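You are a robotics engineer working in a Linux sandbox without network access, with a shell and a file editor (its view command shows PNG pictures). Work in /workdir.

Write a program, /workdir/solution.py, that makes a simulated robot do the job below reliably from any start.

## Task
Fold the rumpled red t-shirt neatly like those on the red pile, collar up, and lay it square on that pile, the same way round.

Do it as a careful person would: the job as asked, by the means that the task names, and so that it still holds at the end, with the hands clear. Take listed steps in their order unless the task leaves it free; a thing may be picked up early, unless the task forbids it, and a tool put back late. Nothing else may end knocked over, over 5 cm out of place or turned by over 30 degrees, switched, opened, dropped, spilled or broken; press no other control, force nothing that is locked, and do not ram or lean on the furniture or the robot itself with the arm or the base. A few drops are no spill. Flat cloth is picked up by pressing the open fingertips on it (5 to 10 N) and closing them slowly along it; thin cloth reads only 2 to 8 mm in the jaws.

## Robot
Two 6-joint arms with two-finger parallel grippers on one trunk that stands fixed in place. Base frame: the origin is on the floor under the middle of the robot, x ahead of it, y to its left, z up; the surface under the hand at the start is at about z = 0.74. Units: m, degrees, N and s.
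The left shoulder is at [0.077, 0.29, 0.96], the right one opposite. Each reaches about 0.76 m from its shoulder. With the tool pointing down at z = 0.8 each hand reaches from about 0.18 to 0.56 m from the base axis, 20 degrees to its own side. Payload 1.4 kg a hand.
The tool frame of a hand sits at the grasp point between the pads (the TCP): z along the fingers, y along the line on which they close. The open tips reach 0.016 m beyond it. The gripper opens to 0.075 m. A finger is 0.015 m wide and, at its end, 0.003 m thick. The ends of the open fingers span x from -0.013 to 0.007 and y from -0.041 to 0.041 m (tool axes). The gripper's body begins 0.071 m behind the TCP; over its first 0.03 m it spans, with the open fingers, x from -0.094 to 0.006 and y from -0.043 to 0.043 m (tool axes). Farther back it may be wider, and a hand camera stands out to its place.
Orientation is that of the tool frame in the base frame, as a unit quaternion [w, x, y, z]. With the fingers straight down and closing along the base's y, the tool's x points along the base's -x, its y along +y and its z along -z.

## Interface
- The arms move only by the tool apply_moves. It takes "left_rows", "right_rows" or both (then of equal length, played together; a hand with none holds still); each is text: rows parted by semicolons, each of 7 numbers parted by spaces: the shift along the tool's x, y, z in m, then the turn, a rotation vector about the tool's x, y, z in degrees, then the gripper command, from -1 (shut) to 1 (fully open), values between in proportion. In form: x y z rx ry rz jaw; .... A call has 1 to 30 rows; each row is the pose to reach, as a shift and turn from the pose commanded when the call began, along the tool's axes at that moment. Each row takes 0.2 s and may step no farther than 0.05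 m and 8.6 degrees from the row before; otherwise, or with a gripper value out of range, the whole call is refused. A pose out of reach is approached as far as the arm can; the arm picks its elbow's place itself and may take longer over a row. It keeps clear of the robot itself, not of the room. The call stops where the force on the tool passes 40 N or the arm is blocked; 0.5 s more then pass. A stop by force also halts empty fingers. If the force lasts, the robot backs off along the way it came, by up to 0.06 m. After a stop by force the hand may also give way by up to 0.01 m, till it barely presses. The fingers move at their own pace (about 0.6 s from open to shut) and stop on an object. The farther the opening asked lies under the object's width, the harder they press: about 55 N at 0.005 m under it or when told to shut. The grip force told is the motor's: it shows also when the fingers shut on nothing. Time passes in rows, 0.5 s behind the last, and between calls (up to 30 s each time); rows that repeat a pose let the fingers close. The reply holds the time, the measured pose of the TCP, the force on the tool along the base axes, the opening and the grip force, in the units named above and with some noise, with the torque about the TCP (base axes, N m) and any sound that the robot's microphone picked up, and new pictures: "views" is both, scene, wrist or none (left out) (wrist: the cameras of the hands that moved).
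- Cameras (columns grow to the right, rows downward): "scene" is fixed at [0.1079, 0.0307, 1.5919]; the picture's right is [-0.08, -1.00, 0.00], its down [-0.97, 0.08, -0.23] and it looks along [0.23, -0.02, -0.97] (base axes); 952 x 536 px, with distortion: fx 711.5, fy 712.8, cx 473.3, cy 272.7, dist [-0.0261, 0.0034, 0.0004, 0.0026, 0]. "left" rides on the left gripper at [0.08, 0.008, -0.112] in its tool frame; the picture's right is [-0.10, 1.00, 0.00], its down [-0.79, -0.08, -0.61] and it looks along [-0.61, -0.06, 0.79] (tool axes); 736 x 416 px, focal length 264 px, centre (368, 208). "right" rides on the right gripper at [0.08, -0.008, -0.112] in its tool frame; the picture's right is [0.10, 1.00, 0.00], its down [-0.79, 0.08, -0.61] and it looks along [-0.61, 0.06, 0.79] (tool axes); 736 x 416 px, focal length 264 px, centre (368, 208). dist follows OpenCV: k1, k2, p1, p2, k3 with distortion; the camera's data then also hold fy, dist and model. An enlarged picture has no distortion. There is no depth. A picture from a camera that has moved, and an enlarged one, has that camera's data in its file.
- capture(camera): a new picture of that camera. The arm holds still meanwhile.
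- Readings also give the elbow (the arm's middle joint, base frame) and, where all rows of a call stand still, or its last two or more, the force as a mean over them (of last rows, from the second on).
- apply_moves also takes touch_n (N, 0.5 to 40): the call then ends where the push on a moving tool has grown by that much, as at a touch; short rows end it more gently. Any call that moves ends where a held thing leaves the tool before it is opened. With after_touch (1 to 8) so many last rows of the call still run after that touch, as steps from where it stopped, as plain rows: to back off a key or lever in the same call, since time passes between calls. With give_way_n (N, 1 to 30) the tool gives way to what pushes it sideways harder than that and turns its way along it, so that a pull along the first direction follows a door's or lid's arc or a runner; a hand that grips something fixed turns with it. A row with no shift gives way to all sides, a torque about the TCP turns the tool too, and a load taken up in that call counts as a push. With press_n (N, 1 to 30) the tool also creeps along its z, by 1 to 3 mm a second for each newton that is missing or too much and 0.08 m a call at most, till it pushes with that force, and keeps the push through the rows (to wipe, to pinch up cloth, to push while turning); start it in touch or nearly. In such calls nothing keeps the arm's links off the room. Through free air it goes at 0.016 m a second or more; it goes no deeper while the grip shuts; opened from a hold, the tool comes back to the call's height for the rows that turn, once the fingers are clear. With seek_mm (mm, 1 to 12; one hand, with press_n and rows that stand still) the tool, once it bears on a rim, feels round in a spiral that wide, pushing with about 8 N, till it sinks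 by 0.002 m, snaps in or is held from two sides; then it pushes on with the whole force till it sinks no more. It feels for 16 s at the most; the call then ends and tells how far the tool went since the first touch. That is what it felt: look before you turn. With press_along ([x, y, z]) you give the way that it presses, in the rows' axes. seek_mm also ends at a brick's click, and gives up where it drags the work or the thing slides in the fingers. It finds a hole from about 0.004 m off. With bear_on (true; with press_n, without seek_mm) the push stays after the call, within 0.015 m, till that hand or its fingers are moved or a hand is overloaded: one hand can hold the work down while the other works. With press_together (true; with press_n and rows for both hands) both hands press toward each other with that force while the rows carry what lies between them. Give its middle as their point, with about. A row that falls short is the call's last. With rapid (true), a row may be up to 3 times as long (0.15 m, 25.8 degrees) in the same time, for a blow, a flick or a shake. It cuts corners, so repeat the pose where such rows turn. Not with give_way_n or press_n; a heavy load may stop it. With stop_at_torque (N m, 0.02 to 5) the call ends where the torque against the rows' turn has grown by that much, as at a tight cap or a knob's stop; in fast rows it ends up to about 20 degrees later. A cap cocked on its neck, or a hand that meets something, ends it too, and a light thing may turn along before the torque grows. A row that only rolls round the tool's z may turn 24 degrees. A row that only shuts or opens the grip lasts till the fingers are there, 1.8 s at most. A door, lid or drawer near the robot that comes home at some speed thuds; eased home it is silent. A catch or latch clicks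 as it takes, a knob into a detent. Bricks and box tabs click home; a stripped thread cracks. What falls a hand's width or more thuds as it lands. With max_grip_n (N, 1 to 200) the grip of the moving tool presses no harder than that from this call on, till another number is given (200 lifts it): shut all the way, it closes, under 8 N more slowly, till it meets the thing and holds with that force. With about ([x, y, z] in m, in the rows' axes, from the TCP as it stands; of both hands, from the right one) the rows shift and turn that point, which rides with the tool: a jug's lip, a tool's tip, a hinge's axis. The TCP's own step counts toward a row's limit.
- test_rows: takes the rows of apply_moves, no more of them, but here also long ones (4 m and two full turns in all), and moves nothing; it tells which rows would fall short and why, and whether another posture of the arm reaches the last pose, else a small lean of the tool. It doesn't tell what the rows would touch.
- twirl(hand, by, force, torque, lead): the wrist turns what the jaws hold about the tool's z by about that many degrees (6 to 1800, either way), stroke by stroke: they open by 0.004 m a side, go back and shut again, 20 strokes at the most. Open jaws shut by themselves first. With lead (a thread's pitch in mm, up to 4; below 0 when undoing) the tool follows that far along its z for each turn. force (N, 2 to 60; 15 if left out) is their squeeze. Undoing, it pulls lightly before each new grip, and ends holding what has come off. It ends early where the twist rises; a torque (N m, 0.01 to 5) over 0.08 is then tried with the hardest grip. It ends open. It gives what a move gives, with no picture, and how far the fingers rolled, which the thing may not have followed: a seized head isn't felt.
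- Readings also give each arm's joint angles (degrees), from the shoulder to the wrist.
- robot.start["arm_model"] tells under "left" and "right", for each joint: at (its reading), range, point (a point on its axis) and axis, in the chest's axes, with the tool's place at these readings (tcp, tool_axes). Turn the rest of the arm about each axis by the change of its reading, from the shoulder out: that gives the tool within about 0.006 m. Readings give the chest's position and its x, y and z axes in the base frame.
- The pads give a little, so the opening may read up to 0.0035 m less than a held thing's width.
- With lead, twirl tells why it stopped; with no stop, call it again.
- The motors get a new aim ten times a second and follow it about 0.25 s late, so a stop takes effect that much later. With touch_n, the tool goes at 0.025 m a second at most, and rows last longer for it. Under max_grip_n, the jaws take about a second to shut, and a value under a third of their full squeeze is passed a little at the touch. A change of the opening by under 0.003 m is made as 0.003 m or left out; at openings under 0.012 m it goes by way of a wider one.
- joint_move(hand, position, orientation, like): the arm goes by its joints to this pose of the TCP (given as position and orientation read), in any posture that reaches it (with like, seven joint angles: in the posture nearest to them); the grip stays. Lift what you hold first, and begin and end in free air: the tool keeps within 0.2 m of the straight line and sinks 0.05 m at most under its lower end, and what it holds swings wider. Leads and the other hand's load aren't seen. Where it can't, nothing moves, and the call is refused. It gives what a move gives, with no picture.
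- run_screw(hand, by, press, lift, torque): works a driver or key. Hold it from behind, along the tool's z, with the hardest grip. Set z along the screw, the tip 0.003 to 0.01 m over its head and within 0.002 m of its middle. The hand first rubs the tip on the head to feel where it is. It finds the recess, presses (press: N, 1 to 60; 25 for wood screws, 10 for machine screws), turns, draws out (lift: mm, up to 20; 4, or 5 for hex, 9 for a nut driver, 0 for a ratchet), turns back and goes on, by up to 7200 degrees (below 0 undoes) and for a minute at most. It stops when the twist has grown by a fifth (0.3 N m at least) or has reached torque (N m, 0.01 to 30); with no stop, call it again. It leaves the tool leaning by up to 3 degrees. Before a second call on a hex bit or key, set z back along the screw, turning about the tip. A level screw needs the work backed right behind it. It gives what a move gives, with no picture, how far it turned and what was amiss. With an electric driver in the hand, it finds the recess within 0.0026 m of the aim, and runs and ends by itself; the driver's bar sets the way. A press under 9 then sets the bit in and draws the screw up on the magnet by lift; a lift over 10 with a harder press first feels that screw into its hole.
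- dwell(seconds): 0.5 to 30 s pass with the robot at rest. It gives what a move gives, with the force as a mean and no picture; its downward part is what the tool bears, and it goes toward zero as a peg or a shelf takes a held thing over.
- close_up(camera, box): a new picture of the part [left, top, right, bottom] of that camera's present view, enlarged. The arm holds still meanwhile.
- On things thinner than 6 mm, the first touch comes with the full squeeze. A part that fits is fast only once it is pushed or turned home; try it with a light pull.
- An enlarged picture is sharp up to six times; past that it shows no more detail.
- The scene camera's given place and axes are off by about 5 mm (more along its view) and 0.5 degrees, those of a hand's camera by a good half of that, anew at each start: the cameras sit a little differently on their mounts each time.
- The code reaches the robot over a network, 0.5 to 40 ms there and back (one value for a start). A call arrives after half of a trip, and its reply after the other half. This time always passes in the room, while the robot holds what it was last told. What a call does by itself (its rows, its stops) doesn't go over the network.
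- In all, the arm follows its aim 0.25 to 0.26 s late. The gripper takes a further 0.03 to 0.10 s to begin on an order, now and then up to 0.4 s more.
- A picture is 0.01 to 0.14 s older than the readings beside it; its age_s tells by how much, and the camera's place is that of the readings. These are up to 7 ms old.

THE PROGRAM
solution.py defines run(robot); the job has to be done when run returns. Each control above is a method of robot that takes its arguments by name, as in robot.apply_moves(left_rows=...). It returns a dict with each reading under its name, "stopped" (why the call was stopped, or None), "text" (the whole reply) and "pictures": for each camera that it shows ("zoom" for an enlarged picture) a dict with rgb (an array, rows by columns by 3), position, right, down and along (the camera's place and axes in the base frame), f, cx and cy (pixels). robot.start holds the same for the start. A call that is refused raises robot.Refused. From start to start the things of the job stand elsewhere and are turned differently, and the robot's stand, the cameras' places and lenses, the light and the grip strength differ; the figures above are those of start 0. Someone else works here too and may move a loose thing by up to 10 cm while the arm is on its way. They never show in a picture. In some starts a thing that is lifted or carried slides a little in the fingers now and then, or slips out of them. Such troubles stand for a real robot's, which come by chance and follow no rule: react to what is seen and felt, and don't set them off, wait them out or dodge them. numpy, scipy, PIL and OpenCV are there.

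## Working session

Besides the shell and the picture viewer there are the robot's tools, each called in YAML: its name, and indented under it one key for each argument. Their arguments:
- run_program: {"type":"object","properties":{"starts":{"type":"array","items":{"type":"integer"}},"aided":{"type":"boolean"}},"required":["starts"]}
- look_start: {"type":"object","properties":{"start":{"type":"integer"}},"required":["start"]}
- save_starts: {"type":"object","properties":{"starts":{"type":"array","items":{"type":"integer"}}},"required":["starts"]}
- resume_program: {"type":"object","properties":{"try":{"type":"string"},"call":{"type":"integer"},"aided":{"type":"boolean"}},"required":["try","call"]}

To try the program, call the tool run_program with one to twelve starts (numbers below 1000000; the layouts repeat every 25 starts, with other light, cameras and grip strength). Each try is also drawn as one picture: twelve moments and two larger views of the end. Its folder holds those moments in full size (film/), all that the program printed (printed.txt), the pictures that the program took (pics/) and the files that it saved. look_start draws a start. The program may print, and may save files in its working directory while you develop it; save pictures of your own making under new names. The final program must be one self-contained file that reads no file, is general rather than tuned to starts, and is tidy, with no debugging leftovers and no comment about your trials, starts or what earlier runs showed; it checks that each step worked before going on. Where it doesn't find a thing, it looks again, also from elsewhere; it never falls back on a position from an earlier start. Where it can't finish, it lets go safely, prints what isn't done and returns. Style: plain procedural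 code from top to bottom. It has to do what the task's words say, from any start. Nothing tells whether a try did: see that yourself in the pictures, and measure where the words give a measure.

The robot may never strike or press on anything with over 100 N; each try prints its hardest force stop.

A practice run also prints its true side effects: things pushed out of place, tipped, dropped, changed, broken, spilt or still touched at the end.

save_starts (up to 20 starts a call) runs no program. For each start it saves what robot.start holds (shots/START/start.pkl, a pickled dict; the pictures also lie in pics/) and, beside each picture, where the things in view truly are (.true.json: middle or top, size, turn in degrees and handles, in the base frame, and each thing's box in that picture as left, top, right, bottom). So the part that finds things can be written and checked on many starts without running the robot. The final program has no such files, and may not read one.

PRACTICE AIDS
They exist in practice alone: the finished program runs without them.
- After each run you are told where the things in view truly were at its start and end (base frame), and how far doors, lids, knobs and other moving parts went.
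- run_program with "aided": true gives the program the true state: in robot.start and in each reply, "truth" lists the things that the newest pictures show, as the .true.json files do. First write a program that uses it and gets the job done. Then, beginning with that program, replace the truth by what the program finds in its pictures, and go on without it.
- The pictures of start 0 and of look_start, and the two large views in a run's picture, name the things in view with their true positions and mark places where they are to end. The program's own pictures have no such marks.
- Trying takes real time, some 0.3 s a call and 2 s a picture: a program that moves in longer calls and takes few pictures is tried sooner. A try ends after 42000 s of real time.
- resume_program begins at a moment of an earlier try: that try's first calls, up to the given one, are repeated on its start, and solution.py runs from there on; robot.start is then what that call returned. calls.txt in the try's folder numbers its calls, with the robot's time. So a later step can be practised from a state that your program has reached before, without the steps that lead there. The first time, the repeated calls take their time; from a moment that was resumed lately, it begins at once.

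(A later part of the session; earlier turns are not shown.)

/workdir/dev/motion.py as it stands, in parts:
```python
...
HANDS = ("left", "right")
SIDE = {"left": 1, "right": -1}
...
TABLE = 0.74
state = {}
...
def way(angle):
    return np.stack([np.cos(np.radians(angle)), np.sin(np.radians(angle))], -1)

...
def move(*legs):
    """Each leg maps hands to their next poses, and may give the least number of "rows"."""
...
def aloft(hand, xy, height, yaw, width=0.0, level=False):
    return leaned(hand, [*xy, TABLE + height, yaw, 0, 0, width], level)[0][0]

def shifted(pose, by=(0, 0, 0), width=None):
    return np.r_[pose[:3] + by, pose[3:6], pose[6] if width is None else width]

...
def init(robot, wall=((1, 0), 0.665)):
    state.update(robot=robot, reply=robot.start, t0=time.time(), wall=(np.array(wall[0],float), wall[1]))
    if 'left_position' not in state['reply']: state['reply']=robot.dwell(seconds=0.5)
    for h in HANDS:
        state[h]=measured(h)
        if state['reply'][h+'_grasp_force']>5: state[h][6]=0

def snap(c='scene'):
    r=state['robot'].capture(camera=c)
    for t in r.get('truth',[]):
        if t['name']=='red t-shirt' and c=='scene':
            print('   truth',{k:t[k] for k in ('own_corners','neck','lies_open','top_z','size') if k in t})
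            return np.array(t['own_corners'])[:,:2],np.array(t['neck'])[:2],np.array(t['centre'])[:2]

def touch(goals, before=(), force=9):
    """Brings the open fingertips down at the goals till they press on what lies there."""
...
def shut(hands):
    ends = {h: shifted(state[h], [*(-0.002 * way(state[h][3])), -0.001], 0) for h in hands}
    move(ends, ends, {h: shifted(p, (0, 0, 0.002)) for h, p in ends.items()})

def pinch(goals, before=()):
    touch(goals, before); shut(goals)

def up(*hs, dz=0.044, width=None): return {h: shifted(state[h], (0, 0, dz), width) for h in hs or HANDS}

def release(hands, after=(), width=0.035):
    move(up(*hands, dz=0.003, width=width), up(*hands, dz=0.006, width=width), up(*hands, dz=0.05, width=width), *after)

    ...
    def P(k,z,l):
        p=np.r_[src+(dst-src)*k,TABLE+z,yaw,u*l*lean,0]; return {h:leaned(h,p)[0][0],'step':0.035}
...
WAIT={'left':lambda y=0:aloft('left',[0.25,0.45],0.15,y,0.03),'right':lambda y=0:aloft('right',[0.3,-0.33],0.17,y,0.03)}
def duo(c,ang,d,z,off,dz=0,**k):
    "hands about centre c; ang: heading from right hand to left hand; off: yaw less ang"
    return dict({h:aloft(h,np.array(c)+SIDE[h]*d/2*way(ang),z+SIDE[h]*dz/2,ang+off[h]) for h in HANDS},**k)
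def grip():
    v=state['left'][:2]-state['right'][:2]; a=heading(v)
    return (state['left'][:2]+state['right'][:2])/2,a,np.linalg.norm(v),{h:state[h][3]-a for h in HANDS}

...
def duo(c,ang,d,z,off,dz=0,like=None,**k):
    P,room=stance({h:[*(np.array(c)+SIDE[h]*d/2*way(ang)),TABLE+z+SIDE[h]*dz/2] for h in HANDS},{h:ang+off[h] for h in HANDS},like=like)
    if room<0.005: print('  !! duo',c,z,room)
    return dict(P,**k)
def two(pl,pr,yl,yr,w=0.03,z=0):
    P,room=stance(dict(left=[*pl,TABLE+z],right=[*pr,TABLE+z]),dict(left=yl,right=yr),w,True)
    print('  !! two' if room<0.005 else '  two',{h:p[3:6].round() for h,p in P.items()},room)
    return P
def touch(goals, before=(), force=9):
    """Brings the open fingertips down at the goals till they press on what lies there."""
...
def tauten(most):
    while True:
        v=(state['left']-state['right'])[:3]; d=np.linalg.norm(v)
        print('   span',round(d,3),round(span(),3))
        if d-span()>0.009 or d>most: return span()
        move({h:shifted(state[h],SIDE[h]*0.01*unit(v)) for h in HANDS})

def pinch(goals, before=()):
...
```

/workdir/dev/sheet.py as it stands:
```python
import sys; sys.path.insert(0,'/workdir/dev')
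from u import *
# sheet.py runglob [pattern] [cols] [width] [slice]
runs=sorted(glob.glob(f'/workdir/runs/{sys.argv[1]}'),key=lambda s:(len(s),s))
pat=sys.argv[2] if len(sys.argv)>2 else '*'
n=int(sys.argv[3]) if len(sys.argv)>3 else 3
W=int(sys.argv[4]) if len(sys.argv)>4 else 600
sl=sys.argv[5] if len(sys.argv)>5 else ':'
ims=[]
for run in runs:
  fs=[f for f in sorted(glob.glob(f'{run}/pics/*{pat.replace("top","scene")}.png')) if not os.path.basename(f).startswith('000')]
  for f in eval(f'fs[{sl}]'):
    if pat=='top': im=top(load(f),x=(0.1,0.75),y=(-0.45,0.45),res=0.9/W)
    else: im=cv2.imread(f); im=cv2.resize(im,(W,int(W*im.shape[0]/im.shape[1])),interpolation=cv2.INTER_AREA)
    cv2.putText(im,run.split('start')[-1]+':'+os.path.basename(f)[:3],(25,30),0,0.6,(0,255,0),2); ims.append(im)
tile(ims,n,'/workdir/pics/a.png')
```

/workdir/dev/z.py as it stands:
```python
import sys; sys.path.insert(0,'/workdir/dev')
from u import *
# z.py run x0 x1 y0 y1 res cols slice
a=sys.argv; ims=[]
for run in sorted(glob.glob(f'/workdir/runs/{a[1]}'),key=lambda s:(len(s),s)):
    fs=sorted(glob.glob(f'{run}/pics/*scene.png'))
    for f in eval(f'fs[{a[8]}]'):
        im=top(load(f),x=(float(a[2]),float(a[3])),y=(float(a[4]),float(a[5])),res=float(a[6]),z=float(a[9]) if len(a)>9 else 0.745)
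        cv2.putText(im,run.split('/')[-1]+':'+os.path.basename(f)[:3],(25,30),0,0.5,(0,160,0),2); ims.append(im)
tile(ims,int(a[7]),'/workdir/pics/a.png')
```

View /workdir/pics/b.png

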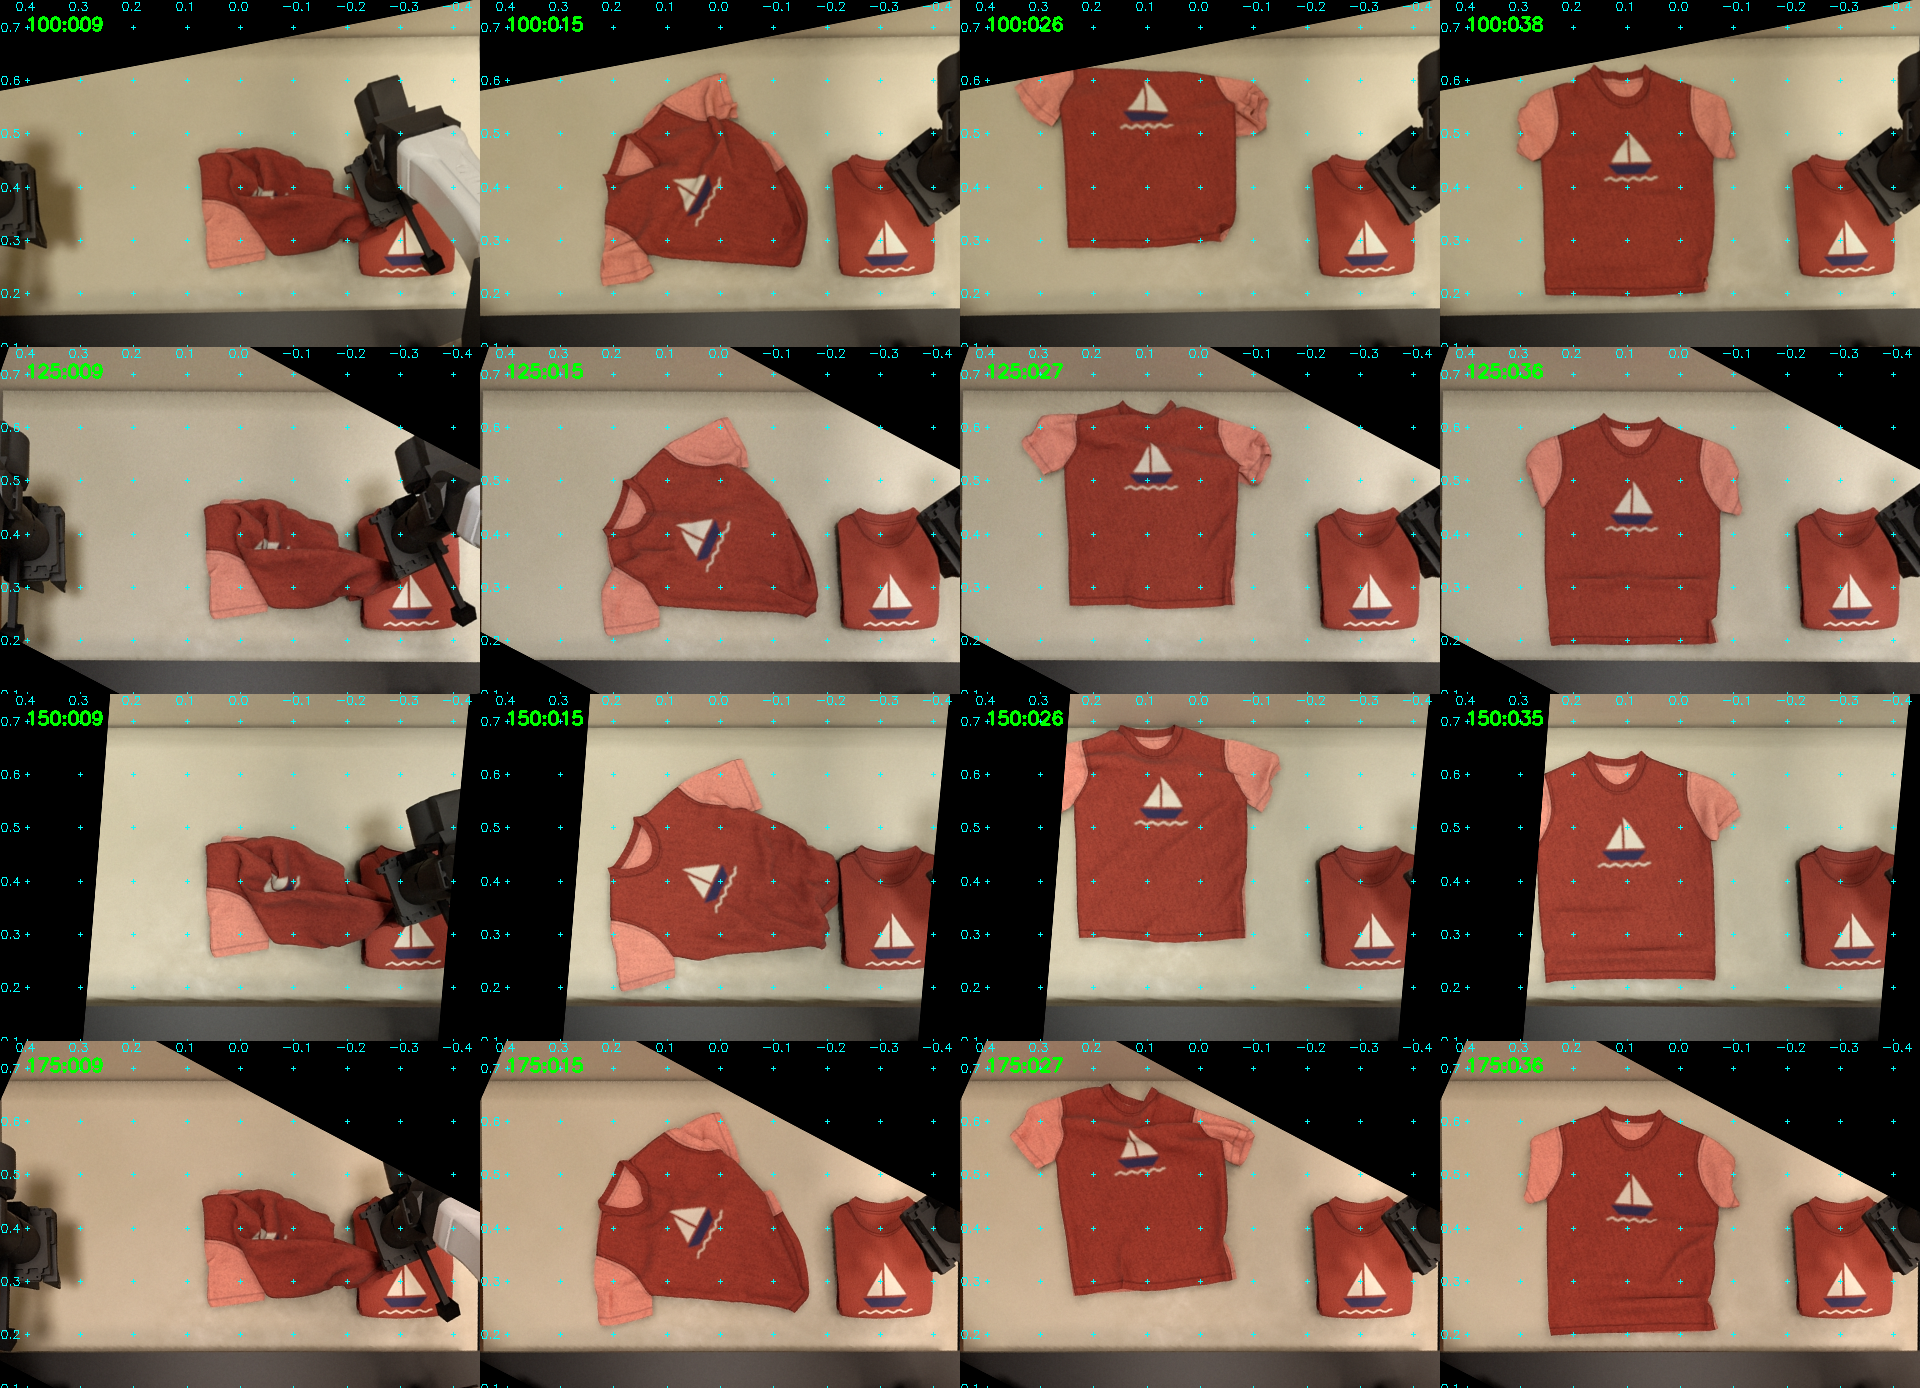

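View /workdir/start0/pics/000_scene.png

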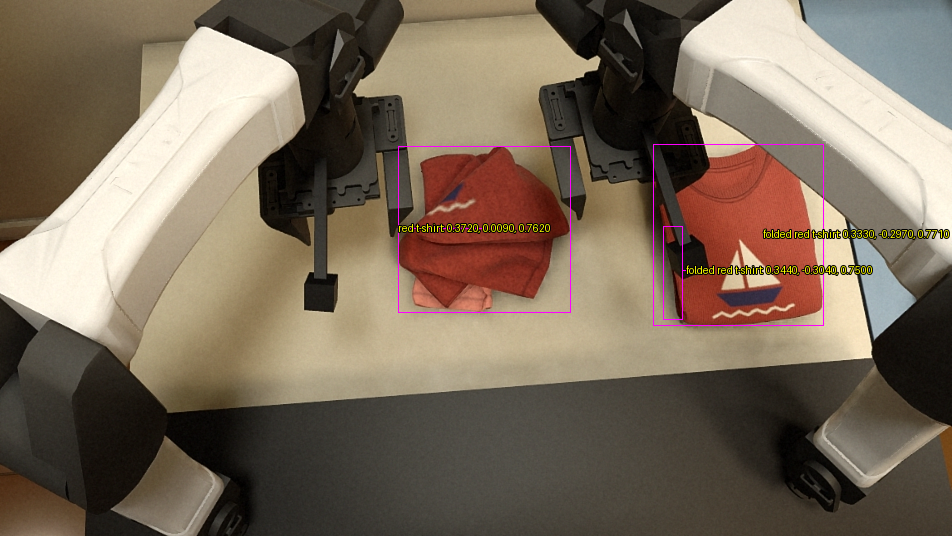

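```bash
cd /workdir; cat > solution.py <<'E'
import sys; sys.path.insert(0,'/workdir/dev')
from motion import *
from motion import print
def run(robot):
    init(robot); W=[dict(left=WAIT['left'](),right=WAIT['right'](30))]
    ps=np.array([0.58,0.108-0.09]); ph=np.array([0.225,0.098-0.08])
    pinch(two(ps,ph,-10,-10))
    c,a,d,off=grip(); A=55; C=np.array([0.34,0.12]); N=way(A-90)
    D=lambda q,z,e=0,**k: duo(C+q*N,A,d+e,z,off,**k)
    move(up(),duo(c+[0,0.07],20,d,0.17,off),D(0.155,0.355)); d=tauten(0.39); snap(); snap('left'); snap('right')
    move(D(-0.015,0.195,dz=0.02,step=0.035),D(0.0,0.18,dz=0.02),D(0.15,0.04,step=0.035),D(0.185,0.018)); snap()
    release(HANDS,W,0.025); c,n,m=snap()
E
python3 dev/dry.py 100
```

```text
dry time 18.1
```

resume_program:
  try: "022_start100"
  call: 31
  aided: true

```text
start 100: the program ran to its end; ended at 79 s after 12 calls; force stops 0; side effects: none; picture: runs/023_start100/film.png
truly, at the start (base frame, m): red t-shirt middle [0.372, 0.009, 0.762], its own corners (two of the hem, then the upper outer ends) [[0.334, -0.031, 0.743], [0.374, 0.016, 0.742], [0.426, -0.036, 0.741], [0.289, 0.1, 0.741]], the middle of its top edge [0.402, 0.059, 0.742], 22% lying open; folded red t-shirt middle [0.333, -0.297, 0.771], turned -89.0 degrees; folded red t-shirt middle [0.344, -0.304, 0.75], turned -91.0 degrees; balancer pack middle [0.385, -0.547, 0.749], turned -86.0 degrees; fuse pack middle [0.305, -0.547, 0.748], turned -95.0 degrees; bolt pack middle [0.23, -0.547, 0.748], turned -83.0 degrees
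truly, at the end (base frame, m): red t-shirt middle [0.428, 0.064, 0.749], its own corners (two of the hem, then the upper outer ends) [[0.235, -0.07, 0.742], [0.359, -0.133, 0.747], [0.456, 0.193, 0.76], [0.485, 0.151, 0.741]], the middle of its top edge [0.53, 0.226, 0.742], 53% lying open; folded red t-shirt middle [0.333, -0.297, 0.771], turned -89.0 degrees; folded red t-shirt middle [0.344, -0.304, 0.75], turned -91.0 degrees; bolt pack middle [0.23, -0.547, 0.748], turned -83.0 degrees; balancer pack middle [0.385, -0.547, 0.749], turned -86.0 degrees
truly, parts that move: flat card box inner wall turns from 90 (shut) to 0 (open) degrees: -0 at the start, -0 to -0 on the way, -0 at the end
```

```bash
cd /workdir; cut -c1-200 runs/023_start100/log.txt; python3 dev/sheet.py '023_*' '*' 2 800
```

```text
  two {'left': array([-10.,  30.,  -5.]), 'right': array([-10., -15.,   3.])} 0.018893170854148142
[25] t=64.1 lr | [0.584 0.013 0.749] [-10.  30.  -6.] e=[ 4. -5. 10.] F=[1.1, -0.5, 8.3] w=0.0302 | [0.221 0.02  0.747] [-10. -16.   3.] e=[-4.  2.  8.] F=[0.9, -0.5, 11.4] w=0.0304  
[56] t=65.8 lr | [0.586 0.012 0.75 ] [-10.  31.  -7.] e=[ 8. -6. 10.] F=[-4.9, 2.7, 4.7] w=0.0025 | [0.216 0.02  0.748] [-10. -17.   3.] e=[-7.  1.  8.] F=[4.2, 1.8, 10.3] w=0.0034  
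[111] t=69.2 lr | [0.569 0.175 1.096] [ 44.  40. -10.] e=[ 0. -1.  1.] F=[-8.9, 0.6, -6.9] w=0.0025 | [ 0.365 -0.113  1.095] [45. 20. 20.] e=[0. 2. 0.] F=[-4.6, -1.8, -4.8] w=0.0031  
   span 0.355 0.353
[119] t=70.0 lr | [0.575 0.183 1.097] [ 45.  40. -11.] e=[ 0. -2.  2.] F=[-6.4, -0.5, -5.6] w=0.0025 | [ 0.36  -0.121  1.095] [45. 20. 20.] e=[ 1.  2. -0.] F=[3.9, 2.9, 3.4] w=0.0031  
   span 0.375 0.372
[127] t=70.7 lr | [0.578 0.189 1.096] [ 45.  40. -11.] e=[-2. -4.  1.] F=[-5.6, -1.1, -4.7] w=0.0025 | [ 0.356 -0.126  1.096] [45. 20. 20.] e=[2. 5. 1.] F=[4.0, 2.9, 3.2] w=0.0031  
   span 0.395 0.386
   truth {'own_corners': [[0.323, -0.134, 0.874], [0.367, -0.138, 1.052], [0.565, 0.111, 0.953], [0.495, 0.133, 0.778]], 'neck': [0.585, 0.191, 1.0], 'lies_open': 0.17, 'top_z': 1.104}
[193] t=75.2 lr | [0.601 0.167 0.759] [45. 30. 19.] e=[-1. -4.  1.] F=[-9.0, 3.2, 2.3] w=0.0025 | [ 0.381 -0.141  0.759] [45.  0.  0.] e=[0. 3. 1.] F=[-3.5, -1.3, 1.1] w=0.0032  
   truth {'own_corners': [[0.234, -0.069, 0.742], [0.361, -0.135, 0.747], [0.457, 0.194, 0.762], [0.485, 0.153, 0.741]], 'neck': [0.536, 0.224, 0.747], 'lies_open': 0.51, 'top_z': 0.78}
[217] t=79.2 lr | [0.251 0.45  0.891] [-0. -0. -0.] e=[ 1. -0.  1.] F=[-1.1, -0.8, -1.2] w=0.0285 | [ 0.3   -0.329  0.912] [30.  0. -0.] e=[0. 1. 2.] F=[2.3, -0.6, 0.1] w=0.0312  
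   truth {'own_corners': [[0.235, -0.07, 0.742], [0.359, -0.133, 0.747], [0.456, 0.193, 0.76], [0.485, 0.151, 0.741]], 'neck': [0.53, 0.226, 0.742], 'lies_open': 0.53, 'top_z': 0.78}
```

View /workdir/pics/a.png

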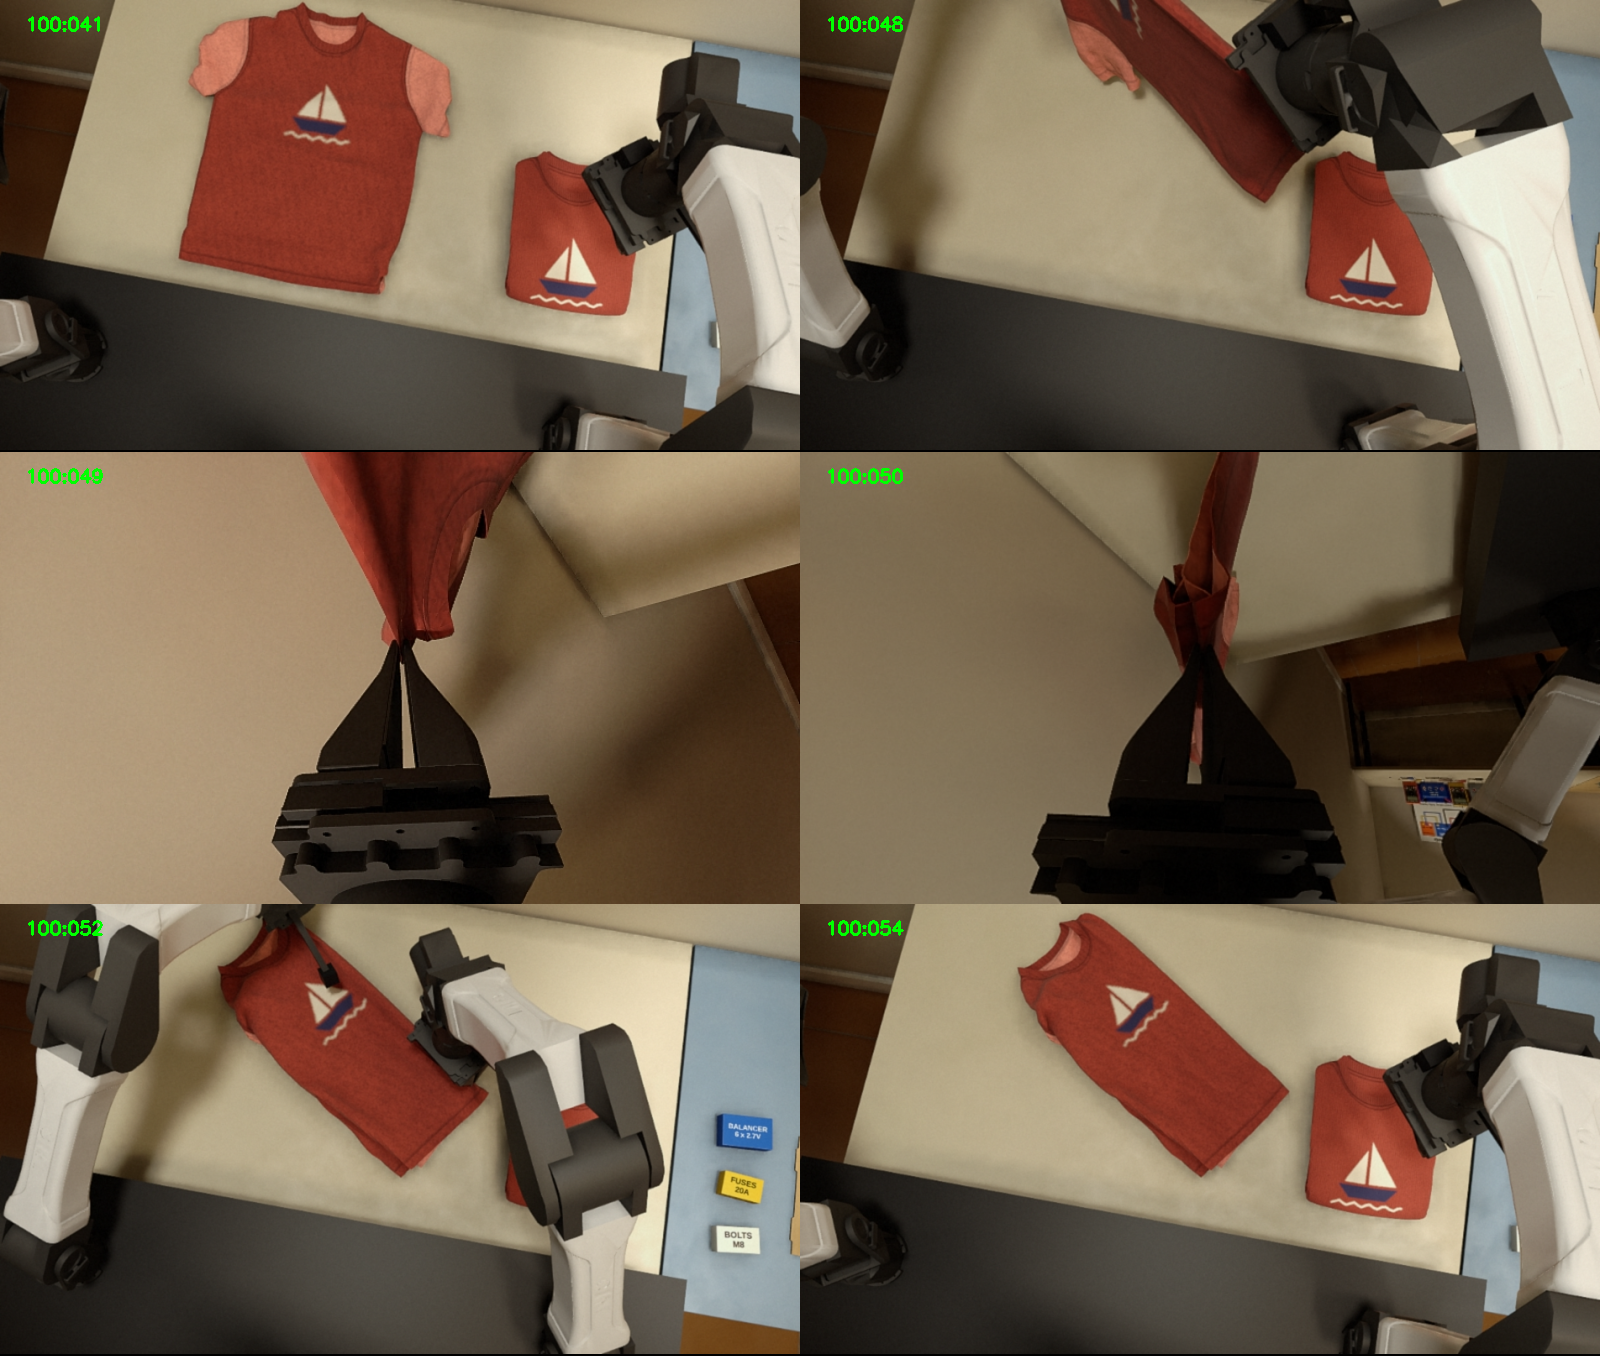

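```bash
cd /workdir; python3 dev/z.py '023_*' 0.15 0.7 -0.45 0.35 0.0007 1 -1: 0.75
```

```text
(no output)
```

View /workdir/pics/a.png

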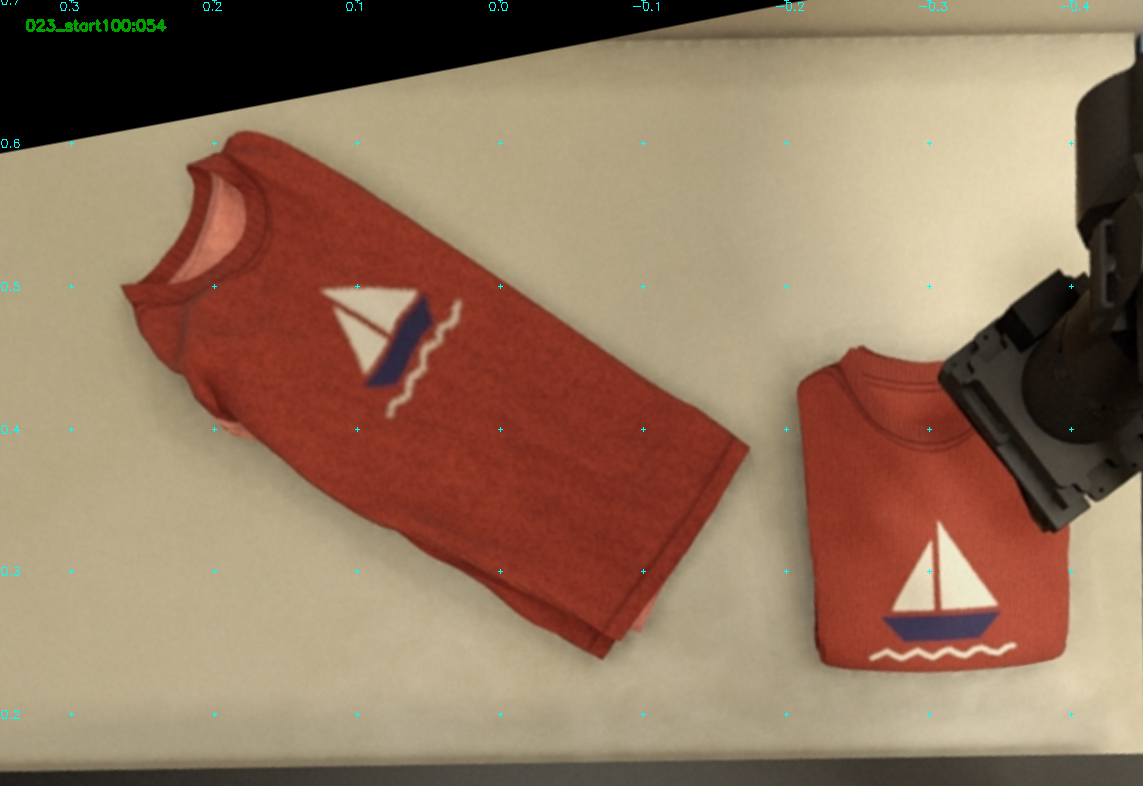

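```bash
cd /workdir; cut -c1-200 runs/021_start50/log.txt; tail -3 runs/023_start100/calls.txt; python3 dev/sheet.py '021_*' '*' 3 620
```

```text
  two {'left': array([53., -3., -4.]), 'right': array([53., 12., 16.])} 0.02247495558882908
[62] t=71.7 lr | [0.39  0.11  0.746] [53. -3. -4.] e=[-1. -1.  2.] F=[-3.1, 1.5, 7.8] w=0.0554 | [0.499 0.031 0.749] [53. 12. 16.] e=[-0.  2.  5.] F=[-5.7, -4.1, 4.8] w=0.0548  
[159] t=73.5 lr | [0.397 0.102 0.746] [53. -2. -6.] e=[ 7. -7.  1.] F=[4.5, -1.8, 1.8] w=0.0023 | [0.494 0.037 0.749] [53. 11. 18.] e=[-4.  9.  4.] F=[2.0, 3.7, 3.9] w=0.0026  
[338] t=78.2 lr | [ 0.452 -0.237  1.031] [ 14.  39. -42.] e=[-8. -6.  1.] F=[-2.4, 1.7, -1.7] w=0.0023 | [ 0.46  -0.354  1.032] [ 0. 20.  2.] e=[-0.  9.  2.] F=[-1.5, 2.6, -1.7] w=0.0026  
[462] t=81.2 lr | [ 0.224 -0.241  0.806] [ -0.  -0. -23.] e=[ -1. -10.   4.] F=[5.4, -10.5, -0.7] w=0.0023 | [ 0.228 -0.355  0.802] [0. 1. 2.] e=[3. 8. 0.] F=[3.6, 3.6, 0.4] w=0.0026  
[542] t=84.8 lr | [0.4   0.098 0.986] [-30.   8.  -5.] e=[-0. -2. -4.] F=[5.3, -3.3, 1.4] w=0.03 | [ 0.3   -0.548  0.989] [-0.  3. -4.] e=[-0.  2. -1.] F=[0.6, 0.5, -0.3] w=0.03  
   truth {'own_corners': [[0.358, -0.349, 0.791], [0.343, -0.387, 0.79], [0.329, -0.268, 0.805], [0.362, -0.309, 0.791]], 'neck': [0.407, -0.258, 0.793], 'lies_open': 0.27, 'top_z': 0.832}
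41 75.2 s capture
42 79.2 s apply_moves
43 79.3 s capture
```

View /workdir/pics/a.png

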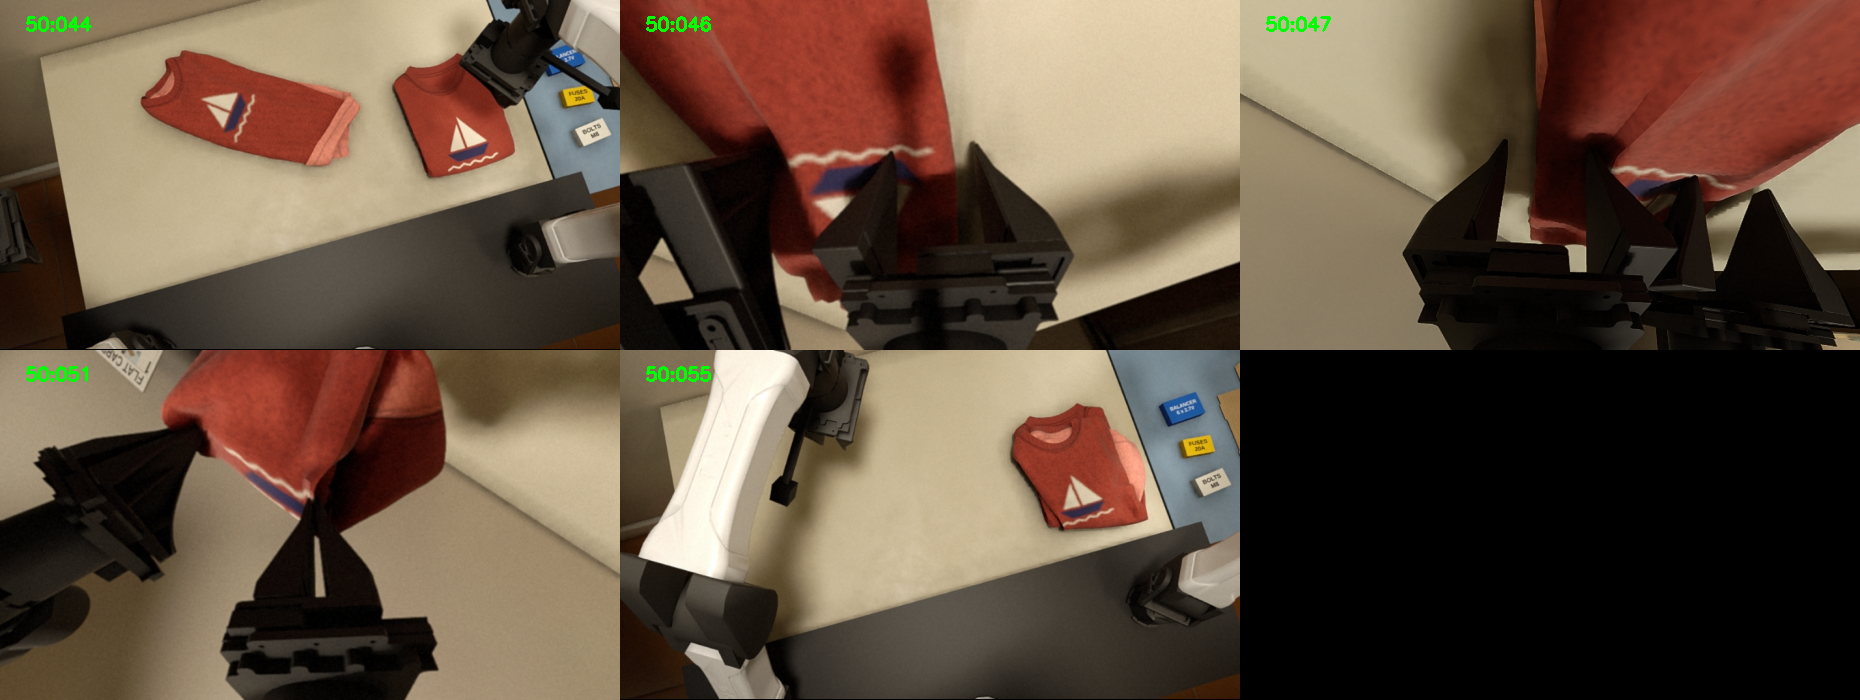

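```bash
cd /workdir; cat > solution.py <<'E'
import sys; sys.path.insert(0,'/workdir/dev')
from motion import *
from motion import print
def run(robot):
    init(robot); A=57; N=way(A-90)
    mid=np.array([0.423,0.050])
    G=two(mid-0.088*N,mid+0.088*N,[A,A-180],[A],0.05,0.005)
    move({h:shifted(g,(0,0,0.1)) for h,g in G.items()},{h:shifted(g,(0,0,0.04)) for h,g in G.items()}); snap('left'); snap('right'); snap()
    touch(G); snap('left'); snap('right'); shut(HANDS)
    c,a,d,off=grip(); y=-0.297; d-=0.02
    move(duo(c,a,d,0.05,off),duo(c,a-15,d,0.2,off),duo([0.43,-0.05],105,d,0.3,off),duo([0.46,y],90,d,0.31,off),duo([0.47,y],90,d,0.3,off,rows=3)); snap('left'); snap('right')
    move(duo([0.455,y],90,d,0.265,off),duo([0.265,y],90,d,0.09,off,step=0.035),duo([0.225,y],90,d,0.066,off)); snap(); snap('left'); snap('right')
    release(HANDS,[duo([0.3,y],90,0.3,0.2,off),dict(left=aloft('left',[0.4,0.1],0.25,-30,0.03),right=aloft('right',[0.3,-0.6],0.25,0,0.03))],0.035); snap()
E
python3 dev/dry.py 100
```

```text
dry time 17.2
```

resume_program:
  try: "023_start100"
  call: 43
  aided: true

```text
start 100: the program ran to its end; ended at 98 s after 18 calls; force stops 0; side effects: none; picture: runs/024_start100/film.png
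truly, at the start (base frame, m): red t-shirt middle [0.372, 0.009, 0.762], its own corners (two of the hem, then the upper outer ends) [[0.334, -0.031, 0.743], [0.374, 0.016, 0.742], [0.426, -0.036, 0.741], [0.289, 0.1, 0.741]], the middle of its top edge [0.402, 0.059, 0.742], 22% lying open; folded red t-shirt middle [0.333, -0.297, 0.771], turned -89.0 degrees; folded red t-shirt middle [0.344, -0.304, 0.75], turned -91.0 degrees; balancer pack middle [0.385, -0.547, 0.749], turned -86.0 degrees; fuse pack middle [0.305, -0.547, 0.748], turned -95.0 degrees; bolt pack middle [0.23, -0.547, 0.748], turned -83.0 degrees
truly, at the end (base frame, m): red t-shirt middle [0.329, -0.288, 0.789], its own corners (two of the hem, then the upper outer ends) [[0.388, -0.199, 0.742], [0.384, -0.377, 0.784], [0.404, -0.344, 0.788], [0.364, -0.184, 0.753]], the middle of its top edge [0.455, -0.297, 0.786], 38% lying open; fuse pack middle [0.305, -0.547, 0.748], turned -95.0 degrees; bolt pack middle [0.23, -0.547, 0.748], turned -83.0 degrees; flat card box inner wall middle [0.31, -0.657, 0.741], turned to -0.0 degrees (shut 90.0, open 0.0); balancer pack middle [0.385, -0.547, 0.749], turned -86.0 degrees; flat card box wall top middle [0.31, -0.688, 0.741], turned to -0.0 degrees (shut 90.0, open 0.0); flat card box front wall middle [0.31, -0.719, 0.741], turned to -0.0 degrees (shut 90.0, open 0.0); flat card box left front ear middle [0.429, -0.72, 0.741], turned to -0.0 degrees (shut 90.0, open 0.0); flat card box middle [0.31, -0.82, 0.741], turned -180.0 degrees; flat card box left side middle [0.429, -0.82, 0.741], turned to -0.0 degrees (shut 90.0, open 0.0); folded red t-shirt middle [0.333, -0.297, 0.771], turned -89.0 degrees; folded red t-shirt middle [0.344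, -0.304, 0.75], turned -91.0 degrees; flat card box back wall middle [0.31, -0.922, 0.741], turned to -0.0 degrees (shut 90.0, open 0.0); flat card box left back ear middle [0.429, -0.92, 0.741], turned to 0.0 degrees (shut 90.0, open 0.0); box leaflet middle [0.579, -0.892, 0.88], turned -90.0 degrees
truly, parts that move: flat card box inner wall turns from 90 (shut) to 0 (open) degrees: -0 at the start, -0 to -0 on the way, -0 at the end; flat card box wall top turns from 90 (shut) to 0 (open) degrees: -0 at the start, -0 to -0 on the way, -0 at the end; flat card box front wall turns from 90 (shut) to 0 (open) degrees: -0 at the start, -0 to -0 on the way, -0 at the end; flat card box left front ear turns from 90 (shut) to 0 (open) degrees: -0 at the start, -0 to -0 on the way, -0 at the end; flat card box left side turns from 90 (shut) to 0 (open) degrees: -0 at the start, -0 to -0 on the way, -0 at the end; flat card box back wall turns from 90 (shut) to 0 (open) degrees: -0 at the start, -0 to -0 on the way, -0 at the end; flat card box left back ear turns from 90 (shut) to 0 (open) degrees: 0 at the start, 0 to 0 on the way, 0 at the end
```

```bash
cd /workdir; cut -c1-200 runs/024_start100/log.txt; python3 dev/sheet.py '024_*' '*' 3 620 1:
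```

```text
  two {'left': array([57.,  0.,  0.]), 'right': array([57.,  8., 13.])} 0.021172905268590336
[6] t=82.1 lr | [0.348 0.096 0.787] [57.  0. -0.] e=[-1. -2.  2.] F=[0.8, -0.3, 3.0] w=0.0505 | [0.497 0.003 0.786] [57.  8. 13.] e=[0. 1. 1.] F=[-6.7, -3.6, 0.8] w=0.0502  
   truth {'own_corners': [[0.235, -0.07, 0.742], [0.359, -0.133, 0.747], [0.456, 0.193, 0.76], [0.485, 0.151, 0.741]], 'neck': [0.53, 0.226, 0.742], 'lies_open': 0.53, 'top_z': 0.78}
[21] t=84.0 lr | [0.348 0.096 0.746] [57.  0. -0.] e=[-1. -2.  2.] F=[-3.0, 0.6, 3.1] w=0.0504 | [0.496 0.003 0.747] [57.  8. 13.] e=[-1.  0.  3.] F=[4.1, 2.0, 5.9] w=0.05  
[32] t=84.7 l | [0.349 0.096 0.745] [57.  0. -0.] e=[-1. -2.  4.] F=[-2.2, 1.1, 7.2] w=0.0504  
[58] t=85.9 lr | [0.354 0.089 0.745] [57.  2. -2.] e=[ 6. -7.  3.] F=[5.1, -2.2, 1.8] w=0.0023 | [0.493 0.004 0.747] [57.  7. 14.] e=[-3.  4.  2.] F=[3.0, 4.0, 2.8] w=0.002  
[131] t=90.7 lr | [ 0.466 -0.218  1.041] [ 14.  30. -50.] e=[-4.  1.  1.] F=[-7.2, 6.1, -2.9] w=0.0022 | [ 0.47  -0.375  1.04 ] [ 0. 20.  0.] e=[0. 0. 0.] F=[-9.1, 1.5, -5.8] w=0.0019  
[192] t=94.1 lr | [ 0.223 -0.222  0.81 ] [ -0.  10. -11.] e=[-2. -3.  4.] F=[2.8, -9.3, 0.7] w=0.0022 | [ 0.225 -0.374  0.806] [-0.  0.  0.] e=[ 0.  1. -0.] F=[2.1, 0.9, -0.2] w=0.0018  
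   truth {'own_corners': [[0.387, -0.2, 0.742], [0.384, -0.377, 0.784], [0.403, -0.344, 0.788], [0.363, -0.184, 0.753]], 'neck': [0.454, -0.297, 0.788], 'lies_open': 0.38, 'top_z': 0.822}
[226] t=97.8 lr | [0.399 0.1   0.99 ] [-30.   9.  -5.] e=[-1. -0. -0.] F=[-1.6, 1.8, -2.2] w=0.03 | [ 0.299 -0.6    0.99 ] [-0.  6. -8.] e=[-1. -0. -0.] F=[-6.4, 6.0, -4.1] w=0.03  
   truth {'own_corners': [[0.388, -0.199, 0.742], [0.384, -0.377, 0.784], [0.404, -0.344, 0.788], [0.364, -0.184, 0.753]], 'neck': [0.455, -0.297, 0.786], 'lies_open': 0.38, 'top_z': 0.821}
```

View /workdir/pics/a.png

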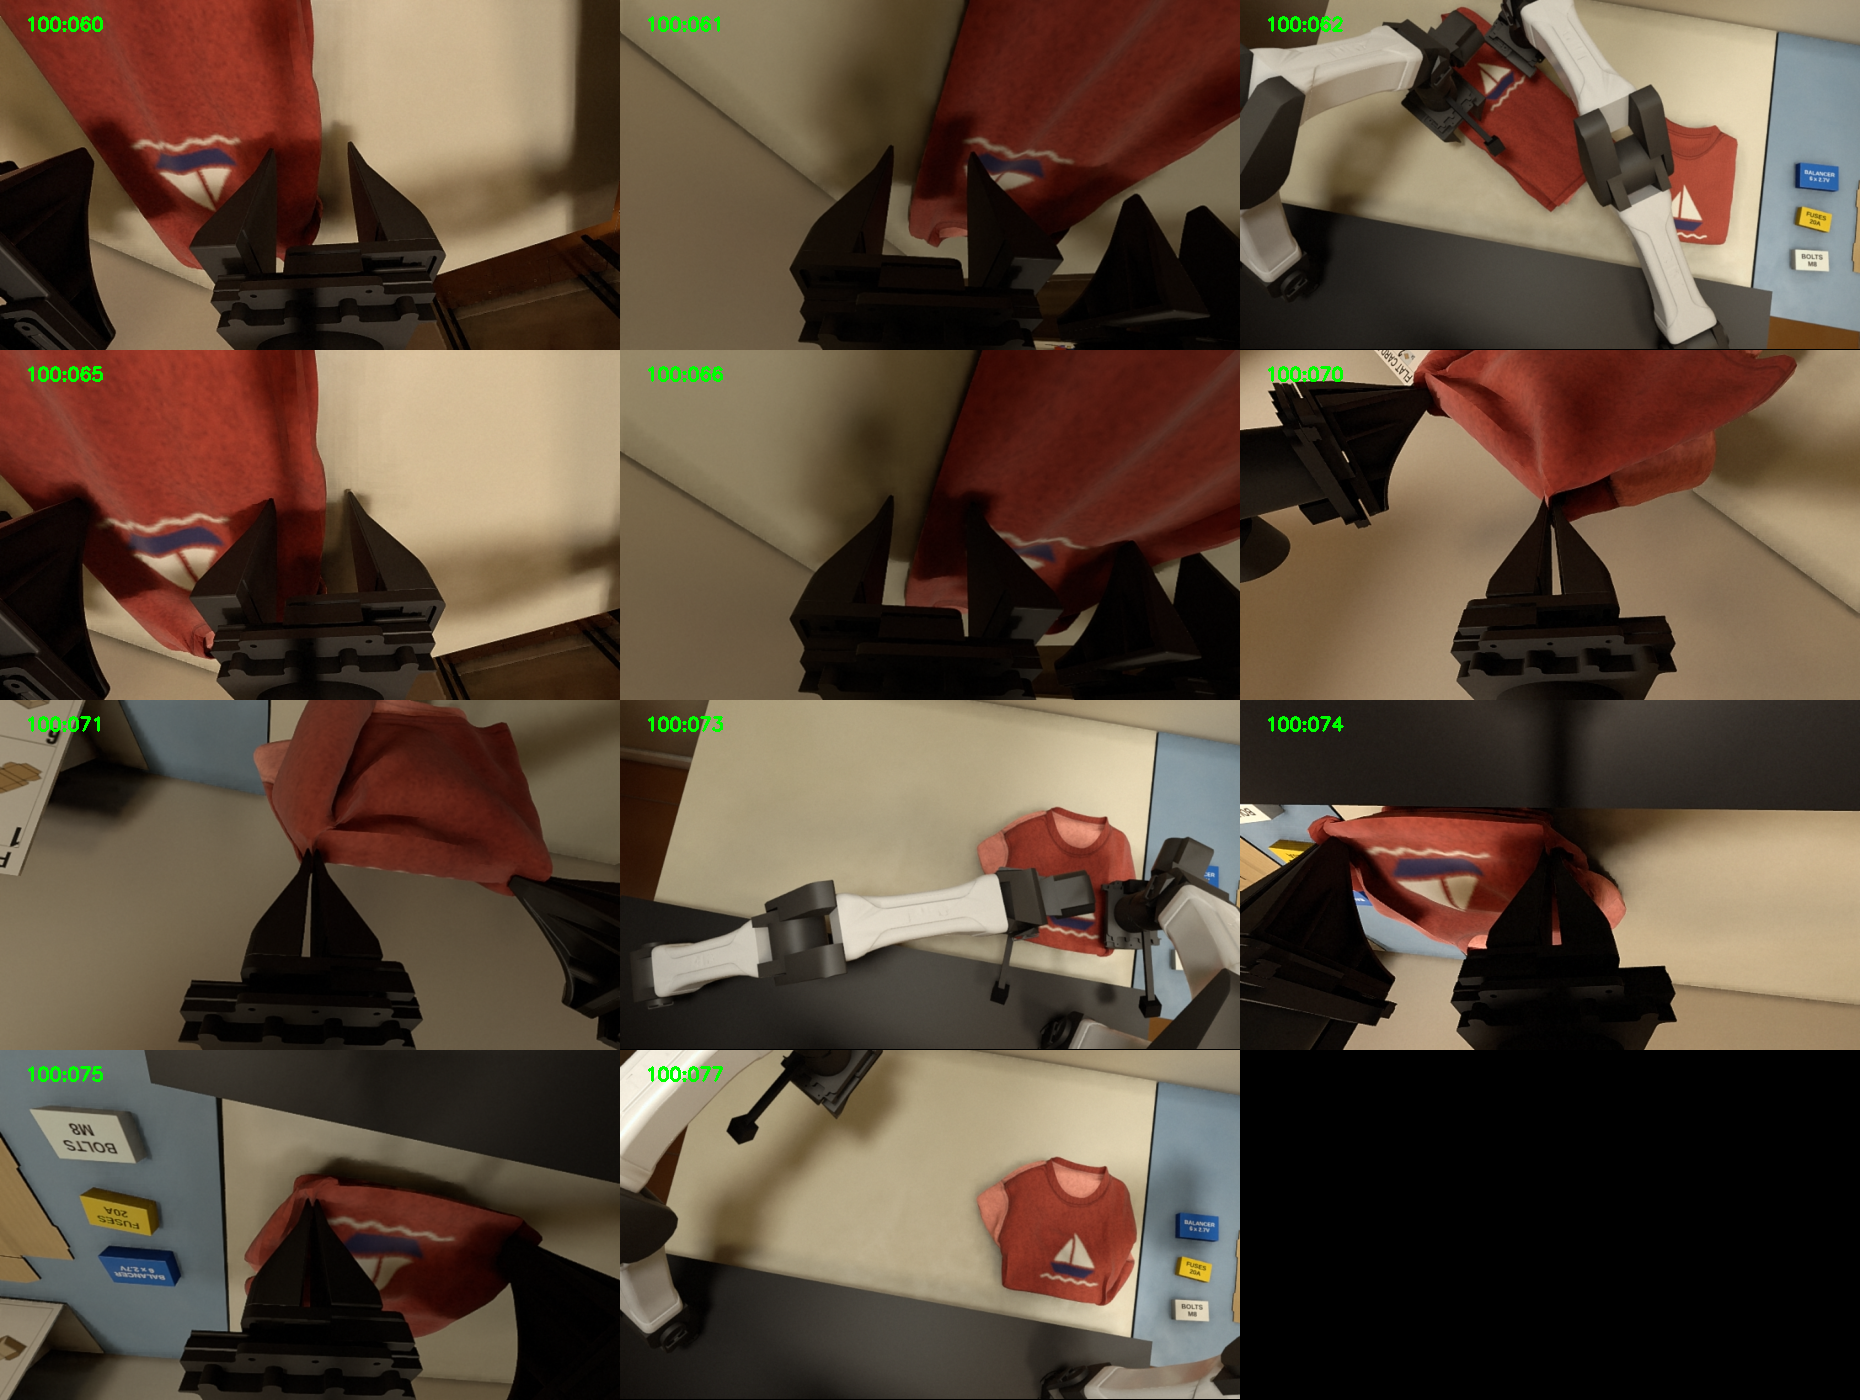

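```bash
cd /workdir; cat >> dev/motion.py <<'E'

def spade(xy, z, inward, yaw, lean, w):
    "pose with the lower fingertip at xy, height z"
    L=np.radians(lean); k=w/2+0.002
    return np.r_[np.array(xy)+k*np.cos(L)*inward, TABLE+z+k*np.sin(L), yaw, lean*inward, w]
E
cat > solution.py <<'E'
import sys; sys.path.insert(0,'/workdir/dev')
from motion import *
from motion import print
def run(robot):
    init(robot); A=57
    mid=np.array([0.423,0.056]); L=55
    def S(c,A,half,z,L,w,**k): return dict({h:spade(np.array(c)+SIDE[h]*half*way(A+90),z,-SIDE[h]*way(A+90),A,L,w) for h in HANDS},**k)
    touch(S(mid,A,0.115,0.002,L,0.045),[S(mid,A,0.13,0.12,L,0.045)],force=5); snap('left'); snap('right')
    z={h:state[h][2]-S(mid,A,0.115,0,L,0.045)[h][2] for h in HANDS}
    Z=lambda P,**k: dict({h:shifted(P[h],(0,0,z[h])) for h in HANDS},**k)
    move(Z(S(mid,A,0.06,0,L,0.045),rows=5)); snap('left'); snap('right'); snap()
    move(Z(S(mid,A,0.06,0.001,L,0),rows=5)); snap('left'); snap('right')
    move(S(mid,A,0.06,0.04,65,0,rows=2),S(mid,A,0.06,0.27,65,0)); snap('left'); snap('right')
    y=-0.297; d=0.06
    move(S([0.43,-0.1],25,d,0.3,60,0),S([0.46,y],0,d,0.31,60,0),S([0.47,y],0,d,0.3,60,0,rows=2))
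    move(S([0.455,y],0,d,0.265,60,0),S([0.265,y],0,d,0.09,60,0,step=0.035),S([0.225,y],0,d,0.066,60,0)); snap()
    move(S([0.225,y],0,d,0.064,60,0.025,rows=2),S([0.225,y],0,0.12,0.07,60,0.025,rows=4),S([0.25,y],0,0.15,0.15,40,0.025),dict(left=aloft('left',[0.4,0.1],0.25,-30,0.03),right=aloft('right',[0.3,-0.6],0.25,0,0.03))); snap()
E
python3 dev/dry.py 100
```

```text
dry time 27.4
```

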